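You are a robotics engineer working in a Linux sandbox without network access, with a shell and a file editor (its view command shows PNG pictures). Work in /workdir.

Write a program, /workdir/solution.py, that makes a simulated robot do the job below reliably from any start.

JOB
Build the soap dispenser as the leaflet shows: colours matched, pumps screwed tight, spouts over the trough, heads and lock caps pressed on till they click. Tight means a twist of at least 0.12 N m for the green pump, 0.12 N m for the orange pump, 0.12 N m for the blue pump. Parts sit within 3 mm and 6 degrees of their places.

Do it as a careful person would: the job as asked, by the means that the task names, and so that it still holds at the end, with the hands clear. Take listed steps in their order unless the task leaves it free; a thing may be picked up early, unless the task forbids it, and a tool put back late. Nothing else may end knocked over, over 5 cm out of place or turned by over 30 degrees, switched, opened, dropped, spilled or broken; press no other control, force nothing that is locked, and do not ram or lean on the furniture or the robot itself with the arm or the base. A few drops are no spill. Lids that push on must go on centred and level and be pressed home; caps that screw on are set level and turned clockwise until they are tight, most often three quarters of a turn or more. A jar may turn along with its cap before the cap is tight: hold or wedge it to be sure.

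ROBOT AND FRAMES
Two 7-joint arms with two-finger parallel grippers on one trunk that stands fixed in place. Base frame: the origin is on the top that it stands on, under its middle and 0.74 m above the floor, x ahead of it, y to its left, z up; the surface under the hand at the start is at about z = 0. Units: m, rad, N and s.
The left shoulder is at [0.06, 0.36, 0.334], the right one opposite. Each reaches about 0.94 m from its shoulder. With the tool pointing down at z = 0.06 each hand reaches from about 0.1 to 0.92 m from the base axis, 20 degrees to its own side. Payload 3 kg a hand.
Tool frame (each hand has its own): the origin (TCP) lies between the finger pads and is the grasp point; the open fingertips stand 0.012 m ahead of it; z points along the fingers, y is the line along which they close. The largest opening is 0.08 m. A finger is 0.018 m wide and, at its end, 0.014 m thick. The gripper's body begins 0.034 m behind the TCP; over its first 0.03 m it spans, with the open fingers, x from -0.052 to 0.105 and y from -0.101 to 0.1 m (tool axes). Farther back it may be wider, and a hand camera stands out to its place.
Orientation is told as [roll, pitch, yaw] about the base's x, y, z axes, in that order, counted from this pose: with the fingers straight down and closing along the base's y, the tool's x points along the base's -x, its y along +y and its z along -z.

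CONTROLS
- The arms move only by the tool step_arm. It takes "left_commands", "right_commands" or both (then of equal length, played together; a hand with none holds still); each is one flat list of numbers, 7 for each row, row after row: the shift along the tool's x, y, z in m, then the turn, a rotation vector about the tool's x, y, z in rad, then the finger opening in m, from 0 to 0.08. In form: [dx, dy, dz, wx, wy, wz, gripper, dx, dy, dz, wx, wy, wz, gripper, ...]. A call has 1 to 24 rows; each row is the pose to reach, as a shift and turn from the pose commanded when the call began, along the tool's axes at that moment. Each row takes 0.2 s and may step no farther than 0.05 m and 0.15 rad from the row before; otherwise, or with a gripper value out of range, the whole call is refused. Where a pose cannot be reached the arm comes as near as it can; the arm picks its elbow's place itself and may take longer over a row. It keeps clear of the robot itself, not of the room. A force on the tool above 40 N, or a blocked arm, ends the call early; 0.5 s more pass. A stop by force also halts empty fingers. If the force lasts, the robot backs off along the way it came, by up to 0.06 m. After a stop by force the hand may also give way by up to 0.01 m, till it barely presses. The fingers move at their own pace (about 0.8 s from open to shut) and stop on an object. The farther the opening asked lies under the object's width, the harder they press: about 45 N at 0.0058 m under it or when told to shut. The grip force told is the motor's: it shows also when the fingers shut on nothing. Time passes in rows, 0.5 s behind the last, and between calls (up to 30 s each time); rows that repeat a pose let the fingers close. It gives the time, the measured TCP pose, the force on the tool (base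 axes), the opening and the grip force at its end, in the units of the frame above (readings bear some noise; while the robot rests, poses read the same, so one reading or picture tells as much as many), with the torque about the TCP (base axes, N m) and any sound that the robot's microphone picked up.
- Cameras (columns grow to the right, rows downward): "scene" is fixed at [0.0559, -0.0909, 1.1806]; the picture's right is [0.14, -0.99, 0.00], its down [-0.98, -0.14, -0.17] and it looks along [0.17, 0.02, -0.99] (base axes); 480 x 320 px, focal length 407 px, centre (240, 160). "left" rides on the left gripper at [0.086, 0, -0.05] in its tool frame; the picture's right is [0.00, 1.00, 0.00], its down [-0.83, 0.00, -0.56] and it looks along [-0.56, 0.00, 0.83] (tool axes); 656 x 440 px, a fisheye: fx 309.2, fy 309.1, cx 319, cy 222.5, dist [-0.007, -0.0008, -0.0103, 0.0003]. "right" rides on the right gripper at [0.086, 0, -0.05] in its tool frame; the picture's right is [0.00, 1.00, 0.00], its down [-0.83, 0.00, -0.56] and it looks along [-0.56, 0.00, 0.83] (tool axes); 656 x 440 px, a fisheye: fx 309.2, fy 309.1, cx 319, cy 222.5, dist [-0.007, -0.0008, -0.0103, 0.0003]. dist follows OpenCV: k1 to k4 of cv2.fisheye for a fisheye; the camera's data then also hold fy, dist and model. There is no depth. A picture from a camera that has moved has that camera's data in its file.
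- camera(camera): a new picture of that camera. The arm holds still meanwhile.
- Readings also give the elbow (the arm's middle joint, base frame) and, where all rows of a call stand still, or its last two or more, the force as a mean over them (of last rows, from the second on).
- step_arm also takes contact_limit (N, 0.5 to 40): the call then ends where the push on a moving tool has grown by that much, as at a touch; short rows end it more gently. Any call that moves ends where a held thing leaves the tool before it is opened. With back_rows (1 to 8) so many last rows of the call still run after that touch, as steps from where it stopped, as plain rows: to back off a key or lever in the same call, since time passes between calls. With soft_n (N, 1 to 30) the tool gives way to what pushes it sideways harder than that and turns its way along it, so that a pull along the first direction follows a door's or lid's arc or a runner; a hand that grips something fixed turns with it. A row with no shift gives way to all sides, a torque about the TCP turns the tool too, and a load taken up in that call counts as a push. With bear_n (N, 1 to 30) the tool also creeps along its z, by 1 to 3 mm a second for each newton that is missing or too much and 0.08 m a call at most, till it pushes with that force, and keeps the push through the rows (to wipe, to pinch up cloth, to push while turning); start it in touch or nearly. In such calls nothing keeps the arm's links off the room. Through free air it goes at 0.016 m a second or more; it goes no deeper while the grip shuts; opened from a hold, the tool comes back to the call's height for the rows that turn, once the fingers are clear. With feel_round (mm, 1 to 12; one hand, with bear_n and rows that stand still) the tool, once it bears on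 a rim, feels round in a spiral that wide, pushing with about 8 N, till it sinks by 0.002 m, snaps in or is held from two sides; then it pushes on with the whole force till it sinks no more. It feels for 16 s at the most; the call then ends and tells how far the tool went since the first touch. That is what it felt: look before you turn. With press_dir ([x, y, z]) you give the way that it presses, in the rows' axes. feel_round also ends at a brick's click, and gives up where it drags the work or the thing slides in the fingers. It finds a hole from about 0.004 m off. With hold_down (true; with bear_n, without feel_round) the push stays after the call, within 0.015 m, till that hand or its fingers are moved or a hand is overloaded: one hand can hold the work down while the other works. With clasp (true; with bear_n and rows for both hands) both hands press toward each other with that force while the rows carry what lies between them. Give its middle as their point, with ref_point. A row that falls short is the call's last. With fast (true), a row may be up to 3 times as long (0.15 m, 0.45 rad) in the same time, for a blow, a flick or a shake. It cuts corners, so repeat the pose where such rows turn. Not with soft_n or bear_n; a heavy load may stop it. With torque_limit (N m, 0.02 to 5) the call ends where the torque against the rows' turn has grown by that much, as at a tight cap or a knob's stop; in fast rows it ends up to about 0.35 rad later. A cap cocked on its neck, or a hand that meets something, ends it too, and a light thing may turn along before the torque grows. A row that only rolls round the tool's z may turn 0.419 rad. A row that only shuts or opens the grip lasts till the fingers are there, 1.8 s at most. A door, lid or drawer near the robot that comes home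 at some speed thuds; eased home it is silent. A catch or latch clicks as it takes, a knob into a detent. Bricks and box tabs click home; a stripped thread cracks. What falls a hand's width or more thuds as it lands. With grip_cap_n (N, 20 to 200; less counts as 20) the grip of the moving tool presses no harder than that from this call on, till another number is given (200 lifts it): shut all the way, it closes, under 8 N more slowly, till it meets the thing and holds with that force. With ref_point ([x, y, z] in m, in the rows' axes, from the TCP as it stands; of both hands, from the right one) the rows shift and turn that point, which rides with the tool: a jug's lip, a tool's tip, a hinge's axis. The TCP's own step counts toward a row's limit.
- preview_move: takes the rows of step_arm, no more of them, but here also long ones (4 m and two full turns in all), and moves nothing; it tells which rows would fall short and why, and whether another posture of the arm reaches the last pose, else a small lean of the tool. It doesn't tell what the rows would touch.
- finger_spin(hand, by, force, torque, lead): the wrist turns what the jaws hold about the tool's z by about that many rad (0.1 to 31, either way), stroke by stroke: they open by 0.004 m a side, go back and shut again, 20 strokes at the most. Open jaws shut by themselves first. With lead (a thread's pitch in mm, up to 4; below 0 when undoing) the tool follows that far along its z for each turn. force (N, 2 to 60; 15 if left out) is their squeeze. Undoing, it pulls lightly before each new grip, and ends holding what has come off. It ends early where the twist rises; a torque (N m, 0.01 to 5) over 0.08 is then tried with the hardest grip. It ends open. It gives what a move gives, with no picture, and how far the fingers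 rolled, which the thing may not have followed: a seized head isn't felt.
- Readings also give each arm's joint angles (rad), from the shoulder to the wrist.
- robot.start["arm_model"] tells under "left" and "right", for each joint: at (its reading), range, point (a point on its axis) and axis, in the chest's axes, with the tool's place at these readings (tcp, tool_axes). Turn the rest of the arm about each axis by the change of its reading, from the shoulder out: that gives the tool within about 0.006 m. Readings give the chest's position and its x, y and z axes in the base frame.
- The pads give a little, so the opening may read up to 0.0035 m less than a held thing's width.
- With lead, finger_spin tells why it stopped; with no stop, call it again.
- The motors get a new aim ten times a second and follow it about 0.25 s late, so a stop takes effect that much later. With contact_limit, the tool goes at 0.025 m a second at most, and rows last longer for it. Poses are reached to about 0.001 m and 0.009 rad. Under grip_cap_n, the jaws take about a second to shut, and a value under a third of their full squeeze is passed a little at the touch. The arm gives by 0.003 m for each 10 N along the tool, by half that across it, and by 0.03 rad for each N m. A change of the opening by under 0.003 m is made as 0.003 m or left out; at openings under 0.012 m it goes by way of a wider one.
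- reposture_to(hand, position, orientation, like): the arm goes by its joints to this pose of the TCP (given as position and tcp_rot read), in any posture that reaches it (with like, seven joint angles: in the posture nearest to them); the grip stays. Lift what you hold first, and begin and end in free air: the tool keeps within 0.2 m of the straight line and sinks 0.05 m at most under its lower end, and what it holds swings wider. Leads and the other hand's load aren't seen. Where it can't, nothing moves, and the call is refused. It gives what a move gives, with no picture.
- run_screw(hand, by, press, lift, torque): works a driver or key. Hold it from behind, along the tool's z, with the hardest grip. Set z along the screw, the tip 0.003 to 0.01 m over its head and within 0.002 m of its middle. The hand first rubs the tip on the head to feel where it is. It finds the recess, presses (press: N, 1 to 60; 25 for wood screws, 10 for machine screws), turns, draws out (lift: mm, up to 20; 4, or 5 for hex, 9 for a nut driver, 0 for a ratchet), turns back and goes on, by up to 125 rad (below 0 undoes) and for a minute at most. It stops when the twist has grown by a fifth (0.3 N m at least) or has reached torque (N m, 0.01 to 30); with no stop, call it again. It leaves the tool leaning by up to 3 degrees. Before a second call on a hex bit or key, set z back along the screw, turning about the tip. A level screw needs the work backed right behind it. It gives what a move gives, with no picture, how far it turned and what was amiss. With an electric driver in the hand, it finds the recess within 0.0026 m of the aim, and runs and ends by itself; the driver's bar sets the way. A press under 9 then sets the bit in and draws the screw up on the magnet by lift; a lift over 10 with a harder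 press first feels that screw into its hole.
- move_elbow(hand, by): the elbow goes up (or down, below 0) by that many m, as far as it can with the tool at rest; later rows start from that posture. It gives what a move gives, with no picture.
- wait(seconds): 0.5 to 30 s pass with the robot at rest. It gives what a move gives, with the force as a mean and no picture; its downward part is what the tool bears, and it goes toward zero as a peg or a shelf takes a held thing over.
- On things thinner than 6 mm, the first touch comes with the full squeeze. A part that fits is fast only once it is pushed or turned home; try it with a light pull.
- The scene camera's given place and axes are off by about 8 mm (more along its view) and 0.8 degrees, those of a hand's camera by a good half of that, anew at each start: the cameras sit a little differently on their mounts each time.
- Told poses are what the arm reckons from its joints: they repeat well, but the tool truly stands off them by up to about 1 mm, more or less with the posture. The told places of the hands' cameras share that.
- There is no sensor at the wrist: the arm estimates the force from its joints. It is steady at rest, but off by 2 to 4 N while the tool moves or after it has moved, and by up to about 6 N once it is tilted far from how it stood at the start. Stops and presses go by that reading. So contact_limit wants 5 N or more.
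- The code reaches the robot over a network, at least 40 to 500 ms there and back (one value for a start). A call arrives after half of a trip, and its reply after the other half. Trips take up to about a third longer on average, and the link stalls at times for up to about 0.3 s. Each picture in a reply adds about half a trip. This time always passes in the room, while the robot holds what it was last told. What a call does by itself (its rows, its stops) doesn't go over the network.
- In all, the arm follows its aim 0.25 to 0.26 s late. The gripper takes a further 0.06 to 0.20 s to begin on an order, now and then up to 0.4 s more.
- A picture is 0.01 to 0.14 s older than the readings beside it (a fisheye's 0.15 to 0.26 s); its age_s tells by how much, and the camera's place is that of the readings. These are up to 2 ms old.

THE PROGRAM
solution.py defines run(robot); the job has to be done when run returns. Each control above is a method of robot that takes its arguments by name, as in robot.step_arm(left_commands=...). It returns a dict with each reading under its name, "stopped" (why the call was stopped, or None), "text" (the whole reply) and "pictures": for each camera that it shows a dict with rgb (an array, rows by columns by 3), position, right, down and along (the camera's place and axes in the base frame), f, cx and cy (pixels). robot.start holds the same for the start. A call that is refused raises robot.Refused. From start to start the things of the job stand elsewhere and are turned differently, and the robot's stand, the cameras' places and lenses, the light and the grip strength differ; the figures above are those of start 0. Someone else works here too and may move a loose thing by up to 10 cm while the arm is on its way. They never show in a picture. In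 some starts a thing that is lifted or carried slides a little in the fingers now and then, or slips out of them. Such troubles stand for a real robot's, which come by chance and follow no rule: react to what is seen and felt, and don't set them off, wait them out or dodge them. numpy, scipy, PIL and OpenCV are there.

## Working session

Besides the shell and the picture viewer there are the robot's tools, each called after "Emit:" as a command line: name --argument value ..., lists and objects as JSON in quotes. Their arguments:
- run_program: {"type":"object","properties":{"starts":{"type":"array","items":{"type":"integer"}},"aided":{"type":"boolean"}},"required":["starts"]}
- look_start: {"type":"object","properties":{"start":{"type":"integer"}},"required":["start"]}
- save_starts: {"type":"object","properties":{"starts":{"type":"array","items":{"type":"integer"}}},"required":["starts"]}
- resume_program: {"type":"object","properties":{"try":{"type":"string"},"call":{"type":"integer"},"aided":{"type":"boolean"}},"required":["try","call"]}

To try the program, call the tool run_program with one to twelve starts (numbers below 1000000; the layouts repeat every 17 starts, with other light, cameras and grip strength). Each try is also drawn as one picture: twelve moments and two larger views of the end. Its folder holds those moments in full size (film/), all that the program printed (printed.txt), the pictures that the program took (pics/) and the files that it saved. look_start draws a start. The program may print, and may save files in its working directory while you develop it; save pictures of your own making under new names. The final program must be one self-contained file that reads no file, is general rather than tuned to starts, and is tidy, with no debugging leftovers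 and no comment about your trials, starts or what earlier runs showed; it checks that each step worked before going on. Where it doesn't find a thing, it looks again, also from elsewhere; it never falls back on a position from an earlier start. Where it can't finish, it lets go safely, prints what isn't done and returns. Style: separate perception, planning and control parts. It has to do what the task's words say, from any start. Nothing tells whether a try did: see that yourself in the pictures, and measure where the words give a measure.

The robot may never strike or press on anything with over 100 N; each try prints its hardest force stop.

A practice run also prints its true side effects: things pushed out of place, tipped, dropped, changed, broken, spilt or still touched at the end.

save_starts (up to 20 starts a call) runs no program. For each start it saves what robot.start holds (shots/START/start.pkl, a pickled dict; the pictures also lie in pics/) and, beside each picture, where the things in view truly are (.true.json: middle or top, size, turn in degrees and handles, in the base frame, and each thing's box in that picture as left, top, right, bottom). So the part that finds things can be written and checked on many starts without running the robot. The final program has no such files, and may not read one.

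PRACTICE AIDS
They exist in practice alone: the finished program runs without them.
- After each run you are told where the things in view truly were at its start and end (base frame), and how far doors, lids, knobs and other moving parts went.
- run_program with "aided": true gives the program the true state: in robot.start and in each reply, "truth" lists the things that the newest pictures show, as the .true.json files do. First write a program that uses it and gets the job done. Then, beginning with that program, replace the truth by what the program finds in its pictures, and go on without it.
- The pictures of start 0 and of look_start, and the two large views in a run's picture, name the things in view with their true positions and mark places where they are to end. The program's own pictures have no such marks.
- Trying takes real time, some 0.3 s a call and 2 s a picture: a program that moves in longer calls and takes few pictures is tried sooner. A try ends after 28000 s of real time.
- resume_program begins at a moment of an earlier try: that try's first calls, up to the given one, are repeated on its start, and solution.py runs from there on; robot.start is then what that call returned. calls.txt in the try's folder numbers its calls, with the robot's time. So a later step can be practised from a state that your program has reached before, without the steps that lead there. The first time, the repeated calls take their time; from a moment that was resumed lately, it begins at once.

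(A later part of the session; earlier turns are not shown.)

Emit:
run_program --starts '[34,35,36,37,38,39,40,41,42,43,44,45]' --aided true

```text
start 34: the program crashed; ended at 128 s after 89 calls; force stops 0; side effects: none; picture: runs/027_start34/film.png
truly, at the start (base frame, m): dispenser stand middle [0.287, -0.115, 0.054], turned -98.0 degrees; green square bottle middle [0.342, 0.374, 0.051], turned -97.0 degrees; green name plate middle [0.235, 0.123, 0.022], turned -103.0 degrees; orange square bottle middle [0.157, 0.097, 0.051], turned 57.0 degrees; orange name plate middle [0.251, 0.191, 0.022], turned -103.0 degrees; blue square bottle middle [0.544, 0.278, 0.051], turned 27.0 degrees; blue name plate middle [0.267, 0.259, 0.022], turned -103.0 degrees; lock bar middle [0.42, -0.141, 0.015], turned -87.0 degrees; drip trough middle [0.419, 0.169, 0.009], turned -95.0 degrees; green pump middle [0.377, -0.501, 0.076], turned -84.0 degrees; green pump head middle [0.209, -0.626, 0.01], turned -15.0 degrees; orange pump middle [0.362, -0.362, 0.076], turned -84.0 degrees; orange pump head middle [0.466, -0.326, 0.01], turned 48.0 degrees; blue pump middle [0.369, -0.431, 0.076], turned -84.0 degrees; blue pump head middle [0.193, -0.505, 0.009], turned -110.0 degrees; lock cap middle [0.261, 0.046, 0.01], turned 110.0 degrees
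truly, at the end (base frame, m): dispenser stand middle [0.287, -0.115, 0.054], turned -98.0 degrees; green square bottle middle [0.342, 0.374, 0.051], turned -97.0 degrees; green name plate middle [0.235, 0.123, 0.022], turned -103.0 degrees; orange square bottle middle [0.157, 0.097, 0.051], turned 57.0 degrees; orange name plate middle [0.251, 0.191, 0.022], turned -103.0 degrees; blue square bottle middle [0.544, 0.278, 0.051], turned 27.0 degrees; blue name plate middle [0.267, 0.259, 0.022], turned -103.0 degrees; lock bar middle [0.42, -0.141, 0.015], turned -87.0 degrees; drip trough middle [0.419, 0.169, 0.009], turned -95.0 degrees; green pump middle [0.377, -0.501, 0.076], turned -84.0 degrees; green pump head middle [0.209, -0.626, 0.01], turned -15.0 degrees; orange pump middle [0.362, -0.362, 0.076], turned -84.0 degrees; orange pump head middle [0.466, -0.326, 0.01], turned 48.0 degrees; blue pump middle [0.369, -0.431, 0.076], turned -84.0 degrees; blue pump head middle [0.193, -0.505, 0.009], turned -110.0 degrees; lock cap middle [0.261, 0.046, 0.01], turned 110.0 degrees
Traceback (most recent call last):
  File "solution.py", line 2140, in run
    builder.build()
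    ~~~~~~~~~~~~~^^
  File "solution.py", line 1905, in build
    self.scout.survey()
    ~~~~~~~~~~~~~~~~~^^
  File "solution.py", line 1856, in survey
    world.stand.pose = getattr(survey_of(world, views).find(world.stand), "pose", None)
                               ~~~~~~~~~~~~~~~~~~~~~~~~~~~~^^^^^^^^^^^^^
  File "solution.py", line 1034, in find
    found = self.fit(thing, upright(place) @ planar(yaw=twin) @ inverse(upright(place)) @ place)
  File "solution.py", line 1026, in fit
    return fit(thing, place, self.nearest(place), play_of(thing, 3), self.known, upright(place), riders)
TypeError: fit() takes from 4 to 6 positional arguments but 7 were given

start 35: the program crashed; ended at 147 s after 120 calls; force stops 0; side effects: none; picture: runs/027_start35/film.png
truly, at the start (base frame, m): dispenser stand middle [0.262, 0.3, 0.054], turned -90.0 degrees; green square bottle middle [0.29, 0.499, 0.051], turned -82.0 degrees; green name plate middle [0.159, 0.501, 0.022], turned -88.0 degrees; orange square bottle middle [0.067, 0.619, 0.051], turned 82.0 degrees; orange name plate middle [0.157, 0.571, 0.022], turned -88.0 degrees; blue square bottle middle [0.334, 0.579, 0.051], turned -34.0 degrees; blue name plate middle [0.156, 0.641, 0.022], turned -88.0 degrees; lock bar middle [0.404, 0.255, 0.015], turned -94.0 degrees; drip trough middle [0.227, 0.612, 0.009], turned 94.0 degrees; green pump middle [0.309, -0.079, 0.076], turned -97.0 degrees; orange pump middle [0.327, 0.06, 0.076], turned -97.0 degrees; orange pump head middle [0.151, 0.123, 0.01], turned -7.0 degrees; blue pump middle [0.318, -0.009, 0.076], turned -97.0 degrees; blue pump head middle [0.456, -0.018, 0.01], turned -132.0 degrees; lock cap middle [0.398,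 0.455, 0.01], turned -175.0 degrees; lock cap middle [0.275, 0.134, 0.01], turned -2.0 degrees
truly, at the end (base frame, m): dispenser stand middle [0.207, 0.316, 0.054], turned -94.0 degrees; green square bottle middle [0.29, 0.499, 0.051], turned -82.0 degrees; green name plate middle [0.159, 0.501, 0.022], turned -88.0 degrees; orange square bottle middle [0.067, 0.619, 0.051], turned 82.0 degrees; orange name plate middle [0.157, 0.571, 0.022], turned -88.0 degrees; blue square bottle middle [0.334, 0.579, 0.051], turned -34.0 degrees; blue name plate middle [0.156, 0.641, 0.022], turned -88.0 degrees; lock bar middle [0.404, 0.255, 0.015], turned -94.0 degrees; drip trough middle [0.227, 0.612, 0.009], turned 94.0 degrees; green pump middle [0.309, -0.079, 0.076], turned -97.0 degrees; green pump head middle [0.026, 0.176, 0.01], turned 179.0 degrees; orange pump middle [0.327, 0.06, 0.076], turned -97.0 degrees; orange pump head middle [0.151, 0.123, 0.01], turned -7.0 degrees; blue pump middle [0.318, -0.009, 0.076], turned -97.0 degrees; blue pump head middle [0.456, -0.018, 0.01], turned -132.0 degrees; lock cap middle [0.398, 0.455, 0.01], turned -175.0 degrees
a view is left out: the left arm refuses its path: it found no way there; nothing moved
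a view is left out: the left arm refuses its path: it found no way there; nothing moved
Traceback (most recent call last):
  File "solution.py", line 2140, in run
    builder.build()
    ~~~~~~~~~~~~~^^
  File "solution.py", line 1905, in build
    self.scout.survey()
    ~~~~~~~~~~~~~~~~~^^
  File "solution.py", line 1856, in survey
    world.stand.pose = getattr(survey_of(world, views).find(world.stand), "pose", None)
                               ~~~~~~~~~~~~~~~~~~~~~~~~~~~~^^^^^^^^^^^^^
  File "solution.py", line 1034, in find
    found = self.fit(thing, upright(place) @ planar(yaw=twin) @ inverse(upright(place)) @ place)
  File "solution.py", line 1026, in fit
    return fit(thing, place, self.nearest(place), play_of(thing, 3), self.known, upright(place), riders)
TypeError: fit() takes from 4 to 6 positional arguments but 7 were given

start 36: the program crashed; ended at 136 s after 88 calls; force stops 0; side effects: none; picture: runs/027_start36/film.png
truly, at the start (base frame, m): dispenser stand middle [0.318, -0.077, 0.054], turned -96.0 degrees; green name plate middle [0.239, 0.191, 0.022], turned -85.0 degrees; orange square bottle middle [0.391, 0.297, 0.051], turned -91.0 degrees; orange name plate middle [0.233, 0.261, 0.022], turned -85.0 degrees; blue square bottle middle [0.44, 0.411, 0.051], turned 47.0 degrees; blue name plate middle [0.227, 0.33, 0.022], turned -85.0 degrees; lock bar middle [0.453, -0.013, 0.015], turned -98.0 degrees; drip trough middle [0.318, 0.19, 0.009], turned -95.0 degrees; green pump middle [0.351, -0.428, 0.076], turned -94.0 degrees; green pump head middle [0.238, -0.399, 0.01], turned 174.0 degrees; orange pump middle [0.36, -0.288, 0.076], turned -94.0 degrees; orange pump head middle [0.216, -0.201,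 0.01], turned -178.0 degrees; blue pump middle [0.356, -0.358, 0.076], turned -94.0 degrees; blue pump head middle [0.475, -0.247, 0.01], turned 147.0 degrees; dispenser leaflet middle [0.63, -0.055, 0.133], turned -88.0 degrees; bar rest middle [0.453, -0.013, 0.006], turned -98.0 degrees
truly, at the end (base frame, m): dispenser stand middle [0.318, -0.077, 0.054], turned -96.0 degrees; green square bottle middle [0.096, 0.217, 0.051], turned 135.0 degrees; green name plate middle [0.239, 0.191, 0.022], turned -85.0 degrees; orange square bottle middle [0.391, 0.297, 0.051], turned -91.0 degrees; orange name plate middle [0.233, 0.261, 0.022], turned -85.0 degrees; blue square bottle middle [0.44, 0.411, 0.051], turned 47.0 degrees; blue name plate middle [0.227, 0.33, 0.022], turned -85.0 degrees; lock bar middle [0.453, -0.013, 0.015], turned -98.0 degrees; drip trough middle [0.318, 0.19, 0.009], turned -95.0 degrees; green pump middle [0.351, -0.428, 0.076], turned -94.0 degrees; green pump head middle [0.238, -0.399, 0.01], turned 174.0 degrees; orange pump middle [0.36, -0.288, 0.076], turned -94.0 degrees; orange pump head middle [0.216, -0.201, 0.01], turned -178.0 degrees; blue pump middle [0.356, -0.358, 0.076], turned -94.0 degrees; blue pump head middle [0.475, -0.247, 0.01], turned 147.0 degrees; lock cap middle [0.128, 0.147, 0.01], turned -175.0 degrees
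Traceback (most recent call last):
  File "solution.py", line 2140, in run
    builder.build()
    ~~~~~~~~~~~~~^^
  File "solution.py", line 1905, in build
    self.scout.survey()
    ~~~~~~~~~~~~~~~~~^^
  File "solution.py", line 1856, in survey
    world.stand.pose = getattr(survey_of(world, views).find(world.stand), "pose", None)
                               ~~~~~~~~~~~~~~~~~~~~~~~~~~~~^^^^^^^^^^^^^
  File "solution.py", line 1034, in find
    found = self.fit(thing, upright(place) @ planar(yaw=twin) @ inverse(upright(place)) @ place)
  File "solution.py", line 1026, in fit
    return fit(thing, place, self.nearest(place), play_of(thing, 3), self.known, upright(place), riders)
TypeError: fit() takes from 4 to 6 positional arguments but 7 were given

start 37: the program crashed; ended at 126 s after 83 calls; force stops 0; side effects: none; picture: runs/027_start37/film.png
truly, at the start (base frame, m): dispenser stand middle [0.282, -0.279, 0.054], turned -93.0 degrees; green square bottle middle [0.531, 0.056, 0.051], turned -139.0 degrees; green name plate middle [0.115, -0.149, 0.022], turned -93.0 degrees; orange square bottle middle [0.361, -0.09, 0.051], turned 174.0 degrees; orange name plate middle [0.118, -0.079, 0.022], turned -93.0 degrees; blue square bottle middle [0.358, 0.2, 0.051], turned -36.0 degrees; blue name plate middle [0.122, -0.009, 0.022], turned -93.0 degrees; lock bar middle [0.441, -0.24, 0.015], turned -93.0 degrees; drip trough middle [0.273, -0.006, 0.009], turned -86.0 degrees; green pump middle [0.413, -0.576, 0.076], turned -88.0 degrees; green pump head middle [0.154, -0.658, 0.01], turned 154.0 degrees; orange pump middle [0.408, -0.437, 0.076], turned -88.0 degrees; orange pump head middle [0.188, -0.58, 0.01], turned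 87.0 degrees; blue pump middle [0.411, -0.507, 0.076], turned -88.0 degrees; blue pump head middle [0.139, -0.465, 0.01], turned -23.0 degrees; lock cap middle [0.337, 0.01, 0.01], turned 163.0 degrees
truly, at the end (base frame, m): dispenser stand middle [0.282, -0.279, 0.054], turned -93.0 degrees; green square bottle middle [0.531, 0.056, 0.051], turned -139.0 degrees; green name plate middle [0.115, -0.149, 0.022], turned -93.0 degrees; orange square bottle middle [0.361, -0.09, 0.051], turned 174.0 degrees; orange name plate middle [0.118, -0.079, 0.022], turned -93.0 degrees; blue square bottle middle [0.358, 0.2, 0.051], turned -36.0 degrees; blue name plate middle [0.122, -0.009, 0.022], turned -93.0 degrees; lock bar middle [0.441, -0.24, 0.015], turned -93.0 degrees; drip trough middle [0.273, -0.006, 0.009], turned -86.0 degrees; green pump middle [0.413, -0.576, 0.076], turned -88.0 degrees; green pump head middle [0.154, -0.658, 0.01], turned 154.0 degrees; orange pump middle [0.408, -0.437, 0.076], turned -88.0 degrees; orange pump head middle [0.188, -0.58, 0.01], turned 87.0 degrees; blue pump middle [0.411, -0.507, 0.076], turned -88.0 degrees; blue pump head middle [0.139, -0.465, 0.01], turned -23.0 degrees; lock cap middle [0.337, 0.01, 0.01], turned 163.0 degrees
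Traceback (most recent call last):
  File "solution.py", line 2140, in run
    builder.build()
    ~~~~~~~~~~~~~^^
  File "solution.py", line 1905, in build
    self.scout.survey()
    ~~~~~~~~~~~~~~~~~^^
  File "solution.py", line 1856, in survey
    world.stand.pose = getattr(survey_of(world, views).find(world.stand), "pose", None)
                               ~~~~~~~~~~~~~~~~~~~~~~~~~~~~^^^^^^^^^^^^^
  File "solution.py", line 1034, in find
    found = self.fit(thing, upright(place) @ planar(yaw=twin) @ inverse(upright(place)) @ place)
  File "solution.py", line 1026, in fit
    return fit(thing, place, self.nearest(place), play_of(thing, 3), self.known, upright(place), riders)
TypeError: fit() takes from 4 to 6 positional arguments but 7 were given

start 38: the program crashed; ended at 138 s after 86 calls; force stops 0; side effects: none; picture: runs/027_start38/film.png
truly, at the start (base frame, m): dispenser stand middle [0.333, -0.12, 0.054], turned 87.0 degrees; green square bottle middle [0.442, 0.119, 0.051], turned -21.0 degrees; green name plate middle [0.279, 0.116, 0.022], turned -71.0 degrees; orange square bottle middle [0.152, -0.136, 0.051], turned -18.0 degrees; orange name plate middle [0.256, 0.182, 0.022], turned -71.0 degrees; blue square bottle middle [0.17, -0.013, 0.051], turned -176.0 degrees; blue name plate middle [0.233, 0.248, 0.022], turned -71.0 degrees; lock bar middle [0.476, -0.129, 0.015], turned -95.0 degrees; drip trough middle [0.369, 0.199, 0.009], turned -86.0 degrees; green pump middle [0.42, -0.498, 0.076], turned -128.0 degrees; green pump head middle [0.231, -0.307, 0.01], turned -102.0 degrees; orange pump middle [0.506, -0.387, 0.076], turned -128.0 degrees; orange pump head middle [0.283, -0.597, 0.01], turned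 100.0 degrees; blue pump middle [0.463, -0.443, 0.076], turned -128.0 degrees; blue pump head middle [0.417, -0.637, 0.01], turned 106.0 degrees; lock cap middle [0.13, -0.243, 0.01], turned -62.0 degrees
truly, at the end (base frame, m): dispenser stand middle [0.333, -0.12, 0.054], turned 87.0 degrees; green square bottle middle [0.442, 0.119, 0.051], turned -21.0 degrees; green name plate middle [0.279, 0.116, 0.022], turned -71.0 degrees; orange square bottle middle [0.152, -0.136, 0.051], turned -18.0 degrees; orange name plate middle [0.256, 0.182, 0.022], turned -71.0 degrees; blue square bottle middle [0.17, -0.013, 0.051], turned -176.0 degrees; blue name plate middle [0.233, 0.248, 0.022], turned -71.0 degrees; lock bar middle [0.476, -0.129, 0.015], turned -95.0 degrees; drip trough middle [0.369, 0.199, 0.009], turned -86.0 degrees; green pump middle [0.42, -0.498, 0.076], turned -128.0 degrees; green pump head middle [0.231, -0.307, 0.01], turned -102.0 degrees; orange pump middle [0.506, -0.387, 0.076], turned -128.0 degrees; orange pump head middle [0.283, -0.597, 0.01], turned 100.0 degrees; blue pump middle [0.463, -0.443, 0.076], turned -128.0 degrees; blue pump head middle [0.417, -0.637, 0.01], turned 106.0 degrees; lock cap middle [0.13, -0.243, 0.01], turned -62.0 degrees
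Traceback (most recent call last):
  File "solution.py", line 2140, in run
    builder.build()
    ~~~~~~~~~~~~~^^
  File "solution.py", line 1905, in build
    self.scout.survey()
    ~~~~~~~~~~~~~~~~~^^
  File "solution.py", line 1856, in survey
    world.stand.pose = getattr(survey_of(world, views).find(world.stand), "pose", None)
                               ~~~~~~~~~~~~~~~~~~~~~~~~~~~~^^^^^^^^^^^^^
  File "solution.py", line 1034, in find
    found = self.fit(thing, upright(place) @ planar(yaw=twin) @ inverse(upright(place)) @ place)
  File "solution.py", line 1026, in fit
    return fit(thing, place, self.nearest(place), play_of(thing, 3), self.known, upright(place), riders)
TypeError: fit() takes from 4 to 6 positional arguments but 7 were given

start 39: the program crashed; ended at 128 s after 88 calls; force stops 0; side effects: none; picture: runs/027_start39/film.png
truly, at the start (base frame, m): dispenser stand middle [0.204, -0.088, 0.054], turned -61.0 degrees; green square bottle middle [0.392, 0.218, 0.051], turned 84.0 degrees; green name plate middle [0.21, 0.159, 0.022], turned -91.0 degrees; orange square bottle middle [0.348, 0.117, 0.051], turned 59.0 degrees; orange name plate middle [0.21, 0.229, 0.022], turned -91.0 degrees; blue square bottle middle [0.511, 0.249, 0.051], turned 176.0 degrees; blue name plate middle [0.211, 0.299, 0.022], turned -91.0 degrees; lock bar middle [0.427, -0.059, 0.015], turned -72.0 degrees; drip trough middle [0.276, 0.33, 0.009], turned -92.0 degrees; green pump middle [0.384, -0.428, 0.076], turned -84.0 degrees; green pump head middle [0.228, -0.413, 0.018], turned 7.0 degrees; orange pump middle [0.369, -0.289, 0.076], turned -84.0 degrees; orange pump head middle [0.377, -0.51, 0.01], turned 82.0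 degrees; blue pump middle [0.376, -0.359, 0.076], turned -84.0 degrees; blue pump head middle [0.487, -0.315, 0.01], turned -133.0 degrees; lock cap middle [0.16, 0.088, 0.01], turned -108.0 degrees
truly, at the end (base frame, m): dispenser stand middle [0.204, -0.088, 0.054], turned -61.0 degrees; green square bottle middle [0.392, 0.218, 0.051], turned 84.0 degrees; green name plate middle [0.21, 0.159, 0.022], turned -91.0 degrees; orange square bottle middle [0.348, 0.117, 0.051], turned 59.0 degrees; orange name plate middle [0.21, 0.229, 0.022], turned -91.0 degrees; blue square bottle middle [0.511, 0.249, 0.051], turned 176.0 degrees; blue name plate middle [0.211, 0.299, 0.022], turned -91.0 degrees; lock bar middle [0.427, -0.059, 0.015], turned -72.0 degrees; drip trough middle [0.276, 0.33, 0.009], turned -92.0 degrees; green pump middle [0.384, -0.428, 0.076], turned -84.0 degrees; green pump head middle [0.228, -0.413, 0.018], turned 7.0 degrees; orange pump middle [0.369, -0.289, 0.076], turned -84.0 degrees; orange pump head middle [0.377, -0.51, 0.01], turned 82.0 degrees; blue pump middle [0.376, -0.359, 0.076], turned -84.0 degrees; blue pump head middle [0.487, -0.315, 0.01], turned -133.0 degrees; lock cap middle [0.16, 0.088, 0.01], turned -108.0 degrees
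Traceback (most recent call last):
  File "solution.py", line 2140, in run
    builder.build()
    ~~~~~~~~~~~~~^^
  File "solution.py", line 1905, in build
    self.scout.survey()
    ~~~~~~~~~~~~~~~~~^^
  File "solution.py", line 1856, in survey
    world.stand.pose = getattr(survey_of(world, views).find(world.stand), "pose", None)
                               ~~~~~~~~~~~~~~~~~~~~~~~~~~~~^^^^^^^^^^^^^
  File "solution.py", line 1034, in find
    found = self.fit(thing, upright(place) @ planar(yaw=twin) @ inverse(upright(place)) @ place)
  File "solution.py", line 1026, in fit
    return fit(thing, place, self.nearest(place), play_of(thing, 3), self.known, upright(place), riders)
TypeError: fit() takes from 4 to 6 positional arguments but 7 were given

start 40: the program crashed; ended at 112 s after 86 calls; force stops 0; side effects: none; picture: runs/027_start40/film.png
truly, at the start (base frame, m): dispenser stand middle [0.324, 0.302, 0.054], turned -96.0 degrees; green square bottle middle [0.262, 0.508, 0.051], turned -171.0 degrees; green name plate middle [0.233, 0.627, 0.022], turned -93.0 degrees; orange square bottle middle [0.377, 0.571, 0.051], turned 98.0 degrees; orange name plate middle [0.236, 0.697, 0.022], turned -93.0 degrees; blue square bottle middle [0.444, 0.622, 0.051], turned -174.0 degrees; blue name plate middle [0.239, 0.766, 0.022], turned -93.0 degrees; lock bar middle [0.477, 0.299, 0.015], turned -93.0 degrees; drip trough middle [0.314, 0.659, 0.009], turned -88.0 degrees; green pump middle [0.385, -0.038, 0.076], turned -83.0 degrees; green pump head middle [0.563, 0.035, 0.01], turned -71.0 degrees; orange pump middle [0.369, 0.101, 0.076], turned -83.0 degrees; orange pump head middle [0.13, 0.064, 0.01], turned 45.0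 degrees; blue pump middle [0.377, 0.032, 0.076], turned -83.0 degrees; blue pump head middle [0.256, -0.104, 0.01], turned -76.0 degrees; lock cap middle [0.436, 0.492, 0.01], turned -122.0 degrees
truly, at the end (base frame, m): dispenser stand middle [0.324, 0.302, 0.054], turned -96.0 degrees; green square bottle middle [0.262, 0.508, 0.051], turned -171.0 degrees; green name plate middle [0.233, 0.627, 0.022], turned -93.0 degrees; orange square bottle middle [0.377, 0.571, 0.051], turned 98.0 degrees; orange name plate middle [0.236, 0.697, 0.022], turned -93.0 degrees; blue square bottle middle [0.444, 0.622, 0.051], turned -174.0 degrees; blue name plate middle [0.239, 0.766, 0.022], turned -93.0 degrees; lock bar middle [0.477, 0.299, 0.015], turned -93.0 degrees; drip trough middle [0.314, 0.659, 0.009], turned -88.0 degrees; green pump middle [0.385, -0.038, 0.076], turned -83.0 degrees; green pump head middle [0.563, 0.035, 0.01], turned -71.0 degrees; orange pump middle [0.369, 0.101, 0.076], turned -83.0 degrees; orange pump head middle [0.13, 0.064, 0.01], turned 45.0 degrees; blue pump middle [0.377, 0.032, 0.076], turned -83.0 degrees; blue pump head middle [0.256, -0.104, 0.01], turned -76.0 degrees; lock cap middle [0.436, 0.492, 0.01], turned -122.0 degrees
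a view is left out: the left arm refuses its path: it found no way there; nothing moved
Traceback (most recent call last):
  File "solution.py", line 2140, in run
    builder.build()
    ~~~~~~~~~~~~~^^
  File "solution.py", line 1905, in build
    self.scout.survey()
    ~~~~~~~~~~~~~~~~~^^
  File "solution.py", line 1856, in survey
    world.stand.pose = getattr(survey_of(world, views).find(world.stand), "pose", None)
                               ~~~~~~~~~~~~~~~~~~~~~~~~~~~~^^^^^^^^^^^^^
  File "solution.py", line 1034, in find
    found = self.fit(thing, upright(place) @ planar(yaw=twin) @ inverse(upright(place)) @ place)
  File "solution.py", line 1026, in fit
    return fit(thing, place, self.nearest(place), play_of(thing, 3), self.known, upright(place), riders)
TypeError: fit() takes from 4 to 6 positional arguments but 7 were given

start 41: the program crashed; ended at 115 s after 89 calls; force stops 0; side effects: none; picture: runs/027_start41/film.png
truly, at the start (base frame, m): dispenser stand middle [0.287, -0.059, 0.054], turned -83.0 degrees; green square bottle middle [0.421, 0.222, 0.051], turned -165.0 degrees; green name plate middle [0.285, 0.132, 0.022], turned -100.0 degrees; orange square bottle middle [0.424, 0.108, 0.051], turned -32.0 degrees; orange name plate middle [0.296, 0.201, 0.022], turned -100.0 degrees; blue square bottle middle [0.022, 0.102, 0.051], turned -167.0 degrees; blue name plate middle [0.308, 0.27, 0.022], turned -100.0 degrees; lock bar middle [0.415, -0.134, 0.015], turned -90.0 degrees; drip trough middle [0.117, 0.024, 0.009], turned 75.0 degrees; green pump middle [0.437, -0.493, 0.076], turned -91.0 degrees; green pump head middle [0.177, -0.121, 0.01], turned 173.0 degrees; orange pump middle [0.44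, -0.353, 0.076], turned -91.0 degrees; orange pump head middle [0.085, -0.166, 0.01], turned -132.0 degrees; blue pump middle [0.438, -0.423, 0.076], turned -91.0 degrees; blue pump head middle [0.269, -0.591, 0.01], turned -145.0 degrees; lock cap middle [0.362, -0.283, 0.01], turned 172.0 degrees
truly, at the end (base frame, m): dispenser stand middle [0.287, -0.059, 0.054], turned -83.0 degrees; green square bottle middle [0.421, 0.222, 0.051], turned -165.0 degrees; green name plate middle [0.285, 0.132, 0.022], turned -100.0 degrees; orange square bottle middle [0.424, 0.108, 0.051], turned -32.0 degrees; orange name plate middle [0.296, 0.201, 0.022], turned -100.0 degrees; blue square bottle middle [0.022, 0.102, 0.051], turned -167.0 degrees; blue name plate middle [0.308, 0.27, 0.022], turned -100.0 degrees; lock bar middle [0.415, -0.134, 0.015], turned -90.0 degrees; drip trough middle [0.117, 0.024, 0.009], turned 75.0 degrees; green pump middle [0.437, -0.493, 0.076], turned -91.0 degrees; green pump head middle [0.177, -0.121, 0.01], turned 173.0 degrees; orange pump middle [0.44, -0.353, 0.076], turned -91.0 degrees; orange pump head middle [0.085, -0.166, 0.01], turned -132.0 degrees; blue pump middle [0.438, -0.423, 0.076], turned -91.0 degrees; blue pump head middle [0.269, -0.591, 0.01], turned -145.0 degrees; lock cap middle [0.362, -0.283, 0.01], turned 172.0 degrees
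Traceback (most recent call last):
  File "solution.py", line 2140, in run
    builder.build()
    ~~~~~~~~~~~~~^^
  File "solution.py", line 1905, in build
    self.scout.survey()
    ~~~~~~~~~~~~~~~~~^^
  File "solution.py", line 1856, in survey
    world.stand.pose = getattr(survey_of(world, views).find(world.stand), "pose", None)
                               ~~~~~~~~~~~~~~~~~~~~~~~~~~~~^^^^^^^^^^^^^
  File "solution.py", line 1034, in find
    found = self.fit(thing, upright(place) @ planar(yaw=twin) @ inverse(upright(place)) @ place)
  File "solution.py", line 1026, in fit
    return fit(thing, place, self.nearest(place), play_of(thing, 3), self.known, upright(place), riders)
TypeError: fit() takes from 4 to 6 positional arguments but 7 were given

start 42: the program crashed; ended at 106 s after 84 calls; force stops 0; side effects: none; picture: runs/027_start42/film.png
truly, at the start (base frame, m): dispenser stand middle [0.285, -0.265, 0.054], turned -96.0 degrees; green square bottle middle [0.468, -0.093, 0.051], turned 82.0 degrees; green name plate middle [0.265, 0.014, 0.022], turned -101.0 degrees; orange square bottle middle [0.569, 0.103, 0.051], turned 46.0 degrees; orange name plate middle [0.278, 0.082, 0.022], turned -101.0 degrees; blue square bottle middle [0.368, 0.181, 0.051], turned -99.0 degrees; blue name plate middle [0.291, 0.151, 0.022], turned -101.0 degrees; lock bar middle [0.455, -0.261, 0.015], turned -91.0 degrees; drip trough middle [0.48, 0.012, 0.009], turned 174.0 degrees; green pump middle [0.401, -0.637, 0.076], turned -85.0 degrees; green pump head middle [0.113, -0.55, 0.01], turned 47.0 degrees; orange pump middle [0.389, -0.498, 0.076], turned -85.0 degrees; orange pump head middle [0.165, -0.72, 0.01], turned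 -65.0 degrees; blue pump middle [0.395, -0.567, 0.076], turned -85.0 degrees; blue pump head middle [0.107, -0.22, 0.01], turned -156.0 degrees; lock cap middle [0.391, -0.359, 0.01], turned -69.0 degrees
truly, at the end (base frame, m): dispenser stand middle [0.285, -0.265, 0.054], turned -96.0 degrees; green square bottle middle [0.468, -0.093, 0.051], turned 82.0 degrees; green name plate middle [0.265, 0.014, 0.022], turned -101.0 degrees; orange square bottle middle [0.569, 0.103, 0.051], turned 46.0 degrees; orange name plate middle [0.278, 0.082, 0.022], turned -101.0 degrees; blue square bottle middle [0.368, 0.181, 0.051], turned -99.0 degrees; blue name plate middle [0.291, 0.151, 0.022], turned -101.0 degrees; lock bar middle [0.455, -0.261, 0.015], turned -91.0 degrees; drip trough middle [0.48, 0.012, 0.009], turned 174.0 degrees; green pump middle [0.401, -0.637, 0.076], turned -85.0 degrees; green pump head middle [0.113, -0.55, 0.01], turned 47.0 degrees; orange pump middle [0.389, -0.498, 0.076], turned -85.0 degrees; orange pump head middle [0.165, -0.72, 0.01], turned -65.0 degrees; blue pump middle [0.395, -0.567, 0.076], turned -85.0 degrees; blue pump head middle [0.107, -0.22, 0.01], turned -156.0 degrees; lock cap middle [0.391, -0.359, 0.01], turned -69.0 degrees
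Traceback (most recent call last):
  File "solution.py", line 2140, in run
    builder.build()
    ~~~~~~~~~~~~~^^
  File "solution.py", line 1905, in build
    self.scout.survey()
    ~~~~~~~~~~~~~~~~~^^
  File "solution.py", line 1856, in survey
    world.stand.pose = getattr(survey_of(world, views).find(world.stand), "pose", None)
                               ~~~~~~~~~~~~~~~~~~~~~~~~~~~~^^^^^^^^^^^^^
  File "solution.py", line 1034, in find
    found = self.fit(thing, upright(place) @ planar(yaw=twin) @ inverse(upright(place)) @ place)
  File "solution.py", line 1026, in fit
    return fit(thing, place, self.nearest(place), play_of(thing, 3), self.known, upright(place), riders)
TypeError: fit() takes from 4 to 6 positional arguments but 7 were given

start 43: the program crashed; ended at 123 s after 86 calls; force stops 0; side effects: none; picture: runs/027_start43/film.png
truly, at the start (base frame, m): dispenser stand middle [0.327, 0.226, 0.054], turned -93.0 degrees; green square bottle middle [0.559, 0.633, 0.051], turned 45.0 degrees; green name plate middle [0.206, 0.404, 0.022], turned -84.0 degrees; orange square bottle middle [0.175, 0.225, 0.051], turned 139.0 degrees; orange name plate middle [0.199, 0.474, 0.022], turned -84.0 degrees; blue square bottle middle [0.443, 0.628, 0.051], turned 27.0 degrees; blue name plate middle [0.192, 0.543, 0.022], turned -84.0 degrees; lock bar middle [0.455, 0.248, 0.015], turned -86.0 degrees; drip trough middle [0.324, 0.587, 0.009], turned 103.0 degrees; green pump middle [0.373, -0.169, 0.076], turned -85.0 degrees; green pump head middle [0.196, -0.093, 0.01], turned 134.0 degrees; orange pump middle [0.361, -0.029, 0.076], turned -85.0 degrees; orange pump head middle [0.455, 0.006, 0.01], turned -28.0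 degrees; blue pump middle [0.367, -0.099, 0.076], turned -85.0 degrees; blue pump head middle [0.151, 0.099, 0.01], turned -49.0 degrees; lock cap middle [0.167, 0.61, 0.01], turned 133.0 degrees
truly, at the end (base frame, m): dispenser stand middle [0.327, 0.226, 0.054], turned -93.0 degrees; green square bottle middle [0.559, 0.633, 0.051], turned 45.0 degrees; green name plate middle [0.206, 0.404, 0.022], turned -84.0 degrees; orange square bottle middle [0.175, 0.225, 0.051], turned 139.0 degrees; orange name plate middle [0.199, 0.474, 0.022], turned -84.0 degrees; blue square bottle middle [0.443, 0.628, 0.051], turned 27.0 degrees; blue name plate middle [0.192, 0.543, 0.022], turned -84.0 degrees; lock bar middle [0.455, 0.248, 0.015], turned -86.0 degrees; drip trough middle [0.324, 0.587, 0.009], turned 103.0 degrees; green pump middle [0.373, -0.169, 0.076], turned -85.0 degrees; green pump head middle [0.196, -0.093, 0.01], turned 134.0 degrees; orange pump middle [0.361, -0.029, 0.076], turned -85.0 degrees; orange pump head middle [0.455, 0.006, 0.01], turned -28.0 degrees; blue pump middle [0.367, -0.099, 0.076], turned -85.0 degrees; blue pump head middle [0.151, 0.099, 0.01], turned -49.0 degrees; lock cap middle [0.167, 0.61, 0.01], turned 133.0 degrees
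Traceback (most recent call last):
  File "solution.py", line 2140, in run
    builder.build()
    ~~~~~~~~~~~~~^^
  File "solution.py", line 1905, in build
    self.scout.survey()
    ~~~~~~~~~~~~~~~~~^^
  File "solution.py", line 1856, in survey
    world.stand.pose = getattr(survey_of(world, views).find(world.stand), "pose", None)
                               ~~~~~~~~~~~~~~~~~~~~~~~~~~~~^^^^^^^^^^^^^
  File "solution.py", line 1034, in find
    found = self.fit(thing, upright(place) @ planar(yaw=twin) @ inverse(upright(place)) @ place)
  File "solution.py", line 1026, in fit
    return fit(thing, place, self.nearest(place), play_of(thing, 3), self.known, upright(place), riders)
TypeError: fit() takes from 4 to 6 positional arguments but 7 were given

start 44: the program crashed; ended at 117 s after 89 calls; force stops 0; side effects: none; picture: runs/027_start44/film.png
truly, at the start (base frame, m): dispenser stand middle [0.318, -0.13, 0.054], turned -93.0 degrees; green square bottle middle [0.399, 0.172, 0.051], turned -15.0 degrees; green name plate middle [0.191, 0.104, 0.022], turned -57.0 degrees; orange square bottle middle [0.42, 0.087, 0.051], turned 73.0 degrees; orange name plate middle [0.152, 0.163, 0.022], turned -57.0 degrees; blue square bottle middle [0.158, -0.057, 0.051], turned -91.0 degrees; blue name plate middle [0.114, 0.221, 0.022], turned -57.0 degrees; lock bar middle [0.461, -0.153, 0.015], turned -98.0 degrees; drip trough middle [0.299, 0.139, 0.009], turned -64.0 degrees; green pump middle [0.35, -0.568, 0.076], turned -96.0 degrees; green pump head middle [0.191, -0.393, 0.01], turned -51.0 degrees; orange pump middle [0.364, -0.429, 0.076], turned -96.0 degrees; orange pump head middle [0.175, -0.249, 0.01], turned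 -87.0 degrees; blue pump middle [0.357, -0.499, 0.076], turned -96.0 degrees; blue pump head middle [0.354, -0.332, 0.01], turned -31.0 degrees; lock cap middle [0.242, -0.32, 0.01], turned -107.0 degrees
truly, at the end (base frame, m): dispenser stand middle [0.318, -0.13, 0.054], turned -93.0 degrees; green square bottle middle [0.399, 0.172, 0.051], turned -15.0 degrees; green name plate middle [0.191, 0.104, 0.022], turned -57.0 degrees; orange square bottle middle [0.42, 0.087, 0.051], turned 73.0 degrees; orange name plate middle [0.152, 0.163, 0.022], turned -57.0 degrees; blue square bottle middle [0.158, -0.057, 0.051], turned -91.0 degrees; blue name plate middle [0.114, 0.221, 0.022], turned -57.0 degrees; lock bar middle [0.461, -0.153, 0.015], turned -98.0 degrees; drip trough middle [0.299, 0.139, 0.009], turned -64.0 degrees; green pump middle [0.35, -0.568, 0.076], turned -96.0 degrees; green pump head middle [0.191, -0.393, 0.01], turned -51.0 degrees; orange pump middle [0.364, -0.429, 0.076], turned -96.0 degrees; orange pump head middle [0.175, -0.249, 0.01], turned -87.0 degrees; blue pump middle [0.357, -0.499, 0.076], turned -96.0 degrees; blue pump head middle [0.354, -0.332, 0.01], turned -31.0 degrees; lock cap middle [0.242, -0.32, 0.01], turned -107.0 degrees
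Traceback (most recent call last):
  File "solution.py", line 2140, in run
    builder.build()
    ~~~~~~~~~~~~~^^
  File "solution.py", line 1905, in build
    self.scout.survey()
    ~~~~~~~~~~~~~~~~~^^
  File "solution.py", line 1856, in survey
    world.stand.pose = getattr(survey_of(world, views).find(world.stand), "pose", None)
                               ~~~~~~~~~~~~~~~~~~~~~~~~~~~~^^^^^^^^^^^^^
  File "solution.py", line 1034, in find
    found = self.fit(thing, upright(place) @ planar(yaw=twin) @ inverse(upright(place)) @ place)
  File "solution.py", line 1026, in fit
    return fit(thing, place, self.nearest(place), play_of(thing, 3), self.known, upright(place), riders)
TypeError: fit() takes from 4 to 6 positional arguments but 7 were given

start 45: the program crashed; ended at 120 s after 90 calls; force stops 0; side effects: none; picture: runs/027_start45/film.png
truly, at the start (base frame, m): dispenser stand middle [0.335, -0.043, 0.054], turned -90.0 degrees; green square bottle middle [0.438, 0.453, 0.051], turned -146.0 degrees; green name plate middle [0.205, 0.188, 0.022], turned -100.0 degrees; orange square bottle middle [0.341, 0.188, 0.051], turned -162.0 degrees; orange name plate middle [0.217, 0.257, 0.022], turned -100.0 degrees; blue square bottle middle [0.424, 0.139, 0.051], turned -164.0 degrees; blue name plate middle [0.229, 0.326, 0.022], turned -100.0 degrees; lock bar middle [0.459, -0.055, 0.015], turned -87.0 degrees; drip trough middle [0.127, 0.101, 0.009], turned 90.0 degrees; green pump middle [0.379, -0.442, 0.076], turned -113.0 degrees; green pump head middle [0.124, -0.164, 0.01], turned -82.0 degrees; orange pump middle [0.432, -0.313, 0.076], turned -113.0 degrees; orange pump head middle [0.233, -0.364, 0.008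], turned -137.0 degrees; blue pump middle [0.406, -0.378, 0.076], turned -113.0 degrees; blue pump head middle [0.195, -0.26, 0.01], turned 10.0 degrees; lock cap middle [0.195, -0.037, 0.01], turned -126.0 degrees
truly, at the end (base frame, m): dispenser stand middle [0.335, -0.043, 0.054], turned -90.0 degrees; green square bottle middle [0.438, 0.453, 0.051], turned -146.0 degrees; green name plate middle [0.205, 0.188, 0.022], turned -100.0 degrees; orange square bottle middle [0.341, 0.188, 0.051], turned -162.0 degrees; orange name plate middle [0.217, 0.257, 0.022], turned -100.0 degrees; blue square bottle middle [0.424, 0.139, 0.051], turned -164.0 degrees; blue name plate middle [0.229, 0.326, 0.022], turned -100.0 degrees; lock bar middle [0.459, -0.055, 0.015], turned -87.0 degrees; drip trough middle [0.127, 0.101, 0.009], turned 90.0 degrees; green pump middle [0.379, -0.442, 0.076], turned -113.0 degrees; green pump head middle [0.124, -0.164, 0.01], turned -82.0 degrees; orange pump middle [0.432, -0.313, 0.076], turned -113.0 degrees; orange pump head middle [0.233, -0.364, 0.008], turned -137.0 degrees; blue pump middle [0.406, -0.378, 0.076], turned -113.0 degrees; blue pump head middle [0.195, -0.26, 0.01], turned 10.0 degrees; lock cap middle [0.195, -0.037, 0.01], turned -126.0 degrees
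Traceback (most recent call last):
  File "solution.py", line 2140, in run
    builder.build()
    ~~~~~~~~~~~~~^^
  File "solution.py", line 1905, in build
    self.scout.survey()
    ~~~~~~~~~~~~~~~~~^^
  File "solution.py", line 1856, in survey
    world.stand.pose = getattr(survey_of(world, views).find(world.stand), "pose", None)
                               ~~~~~~~~~~~~~~~~~~~~~~~~~~~~^^^^^^^^^^^^^
  File "solution.py", line 1034, in find
    found = self.fit(thing, upright(place) @ planar(yaw=twin) @ inverse(upright(place)) @ place)
  File "solution.py", line 1026, in fit
    return fit(thing, place, self.nearest(place), play_of(thing, 3), self.known, upright(place), riders)
TypeError: fit() takes from 4 to 6 positional arguments but 7 were given
```

```bash
cd /workdir && cat dev/hook.py && wc -l src/*.py && cat mk.sh
```

```text
import pickle,time
np.set_printoptions(precision=3,suppress=True,linewidth=170)
_LOG=open('log.txt','w'); CLK=[0]
def log(*a): print(*a,file=_LOG,flush=True)
_print=print
def print(*a,**k):
    _print(*a,**k)
    if 'file' not in k: log('!!',*a)
def show(T): return '['+' '.join(f'{x:.1f}' for x in T[:3,3]*1000)+'|'+' '.join(f'{x:.1f}' for x in np.degrees(turn_of(T)))+']'
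_vi=View.__init__
def _vi2(s,picture,*a): _vi(s,picture,*a); s.pic={k:picture[k] for k in('rgb','f','fy','cx','cy','dist')}; s.opening=a[1]
View.__init__=_vi2
_lk=Hand.look; NV=[0]
def _lk2(s):
    v=_lk(s); v.side=s.name; NV[0]+=1; v.n=NV[0]; w=s.world
    v.load=s.part and (w.parts.index(s.part),s.held)
    if w.stand.pose is not None: pickle.dump(dict(vdict(v),world=wdict(w)),open(f'v{v.n}.pkl','wb'))
    return v
Hand.look=_lk2
def vdict(v): return dict(pic=v.pic,tool=v.tool,mount=v.camera.mount,tint=v.camera.table_tint,balls=v.balls,hand=v.side,opening=v.opening,load=v.load,n=v.n)
def wdict(w): return dict(table=w.table,things=[(t.pose,None if t.on is None else w.fixtures.index(t.on)) for t in w.fixtures+w.parts],in_hand=[k for k,p in enumerate(w.parts) if p.in_hand])
_loc=locate; NL=[0]; QUIET=[0]
def locate(w,views):
    QUIET[0]=1; before=wdict(w); d=_loc(w,views); NL[0]+=1; QUIET[0]=0
    pickle.dump(dict(views=[vdict(v) for v in views],before=before,after=wdict(w)),open(f'locate{NL[0]}.pkl','wb'))
    moved=[f'{t}{show(t.pose)}' for t,(P,_) in zip(w.fixtures+w.parts,before['things']) if P is not None and t.pose is not None and distance(P,t.pose)>0.006]
    log('locate',NL[0],len(views),'doubt',[str(t) for t in d],'moved',moved); return d
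_cal=calibrate
def calibrate(t,g,V,sc):
    QUIET[0]=1; f,M=_cal(t,g,V,sc); QUIET[0]=0
    if f.support>0.5: log('cal',len(V),round(f.support,2),show(inverse(V[0].camera.mount)@M))
    return f,M
_fit=fit
def fit(thing,guess,views,play,scenery=(),pivot=None):
    f=_fit(thing,guess,views,play,scenery,pivot)
    if not QUIET[0] and NL[0]: log(f'     fit v{views[-1].n} {thing} {play[0]*1000:.1f}',show(inverse(guess)@f.pose),f'{f.support:.2f}/{f.count}')
    return f
_rd=Hand._read
def _rd2(s,r):
    _rd(s,r); CLK[0]=r.get('clock')
    if s.stopped or s.heard or s.short: log(f'     t={CLK[0]} z={s.pose[2,3]*1000:.1f} F={s.force} Tz={s.torque[2]:.2f} w={s.width}',s.heard,(s.stopped or '')[:150],'SHORT '+s.text[:200] if s.short else '')
Hand._read=_rd2
def _trace(cls,name,before,after=None):
    f=getattr(cls,name)
    def g(s,*a,**k):
        if before: log(before(s,*a,**k))
        r=f(s,*a,**k)
        if after: log(after(s,r,*a,**k))
        return r
    setattr(cls,name,g)
_trace(Builder,'take',lambda s,w:f"== t={CLK[0]} cpu={time.process_time():.0f} take {w.part} {w.hand} grip#{w.part.kind.grips.index(w.grip) if w.grip in w.part.kind.grips else -1} {w.grip.cost:.1f}+{w.take.cost:.1f}+{w.leave.cost:.1f} {'' if w.seats else 'RELAY '+show(w.leave.place)}",lambda s,r,w:f'   took {r} w={s.crew.hands[w.hand].width}')
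_trace(Builder,'seat',lambda s,h,p:f'   touch {show(inverse(p)@h.part.pose)}',lambda s,r,h,p:f'   seated {show(inverse(p)@h.part.pose)} fast={h.part.fast}')
_trace(Builder,'screw',lambda s,p:f'== t={CLK[0]} screw {p}',lambda s,r,p:f'   screwed t={CLK[0]}')
_trace(Builder,'tap_home',lambda s,p:f'== t={CLK[0]} tap {p}')
_trace(Hand,'steer',None,lambda s,r,t,P:f'   miss {((apply(s.pose,P)-apply(t,P))[:,:2]*1000).round(1).tolist()}')

# ---- truth logging (aided tries only)
KN={'dispenser stand':STAND,'square bottle':BOTTLE,'name plate':PLATE,'lock bar':BAR,'drip trough':TROUGH,'pump':PUMP,'pump head':HEAD,'lock cap':CAP}
MID={STAND:(0,0,.0535),BOTTLE:(0,0,.051),PLATE:(0,0,.016),BAR:(0,0,.003),TROUGH:(0,0,.0085),PUMP:(0,0,-.0146),HEAD:(0,-.0205,.01),CAP:(0,0,.0097)}
TRUTH=[None]; SEEN={}
def truth_of(th):
    best=None
    for t in TRUTH[0] or []:
        n=t['name']; col=n.split()[0] if n.split()[0] in COLOURS else ''
        if KN.get(n[len(col):].strip()) is th.kind and col==th.colour:
            e=np.array(t['centre'])-apply(th.pose,MID[th.kind])
            if best is None or np.linalg.norm(e)<np.linalg.norm(best[0]): best=(e,t)
    return best
def tline(th):
    b=truth_of(th)
    if not b: return ''
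    e,t=b; return f" T{(e@th.pose[:3,:3]*1000).round(1).tolist()} yaw{np.degrees(wrap(np.radians(t['yaw'])-yaw_of(th.pose),2*math.pi/th.kind.turns)) if th.kind.turns!=ROUND else 0:.1f} tilt{t['tilt']}/{np.degrees(tilt_of(th.pose)):.0f}"
class Spy:
    def __init__(s,r): s._r=r
    def __getattr__(s,k): return getattr(s._r,k)
    def camera(s,**k):
        r=s._r.camera(**k); TRUTH[0]=r.get('truth')
        for t in TRUTH[0] or []:
            old=SEEN.get(t['name']); c=np.array(t['centre']); SEEN[t['name']]=(c,t['yaw'],t['tilt'])
            held=any(p.in_hand and t['name'].startswith(p.colour) and KN.get(t['name'][len(p.colour):].strip()) is p.kind for p in W[0].parts)
            if held: SEEN[t['name']]=None
            elif old and t['name']!='lock cap' and (np.linalg.norm(c-old[0])>0.0035 or abs(t['tilt']-old[2])>4): log(f"   ** v{NV[0]+1} {t['name']} {old[0]} -> {c} yaw {old[1]}->{t['yaw']} tilt {t['tilt']}")
        return r
W=[None]
_bi=Builder.__init__
def _bi2(s,robot): _bi(s,Spy(robot)); W[0]=s.world
Builder.__init__=_bi2
_fih=fit_in_hand
def fit_in_hand(world,part,held,view):
    f=_fih(world,part,held,view); log(f'   hand v{view.n} before{tline(replace(part,pose=view.tool@held))} after{tline(replace(part,pose=view.tool@f.pose))} d={show(inverse(held)@f.pose)}'); return f
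_vd=vdict
def vdict(v): return dict(_vd(v),truth=TRUTH[0])
_cf=confirm
def confirm(world,thing,views,shift):
    r=_cf(world,thing,views,shift)
    if shift<=1 and thing.kind in MID: log(f'       {thing} {r}{tline(thing)}')
    return r
_pl=Hand.play
def _pl2(s,tools,**o):
    t0=s.torque[2]; r=_pl(s,tools,**o)
    if 'feel_round' in o: log('     feel:',s.text[:400].replace('\n',' '))
    if len(tools)==3 and tools[0] is tools[1]: log(f'     test Tz {t0:.2f} -> {s.torque[2]:.2f} lag {angle_between(s.pose,tools[0]):.3f} z={s.pose[2,3]*1000:.1f}')
    if 'torque_limit' in o: log(f'     stroke {r} Tz {t0:.2f} -> {s.torque[2]:.2f} Fz {s.force[2]} z={s.pose[2,3]*1000:.1f} w={s.width}')
    return r
Hand.play=_pl2
    96 src/a_geom.py
   195 src/b_shape.py
   101 src/c_arm.py
   221 src/d_kit.py
   277 src/e_view.py
   254 src/f_find.py
   453 src/g_plan.py
   176 src/h_control.py
    84 src/i_scout.py
   268 src/j_job.py
  2125 total
#!/bin/sh
# usage: mk.sh [dev files...]
cd /workdir; { for f in src/*.py; do cat $f; printf '\n\n'; done; for f in "$@"; do cat $f; done; } > solution.py
```

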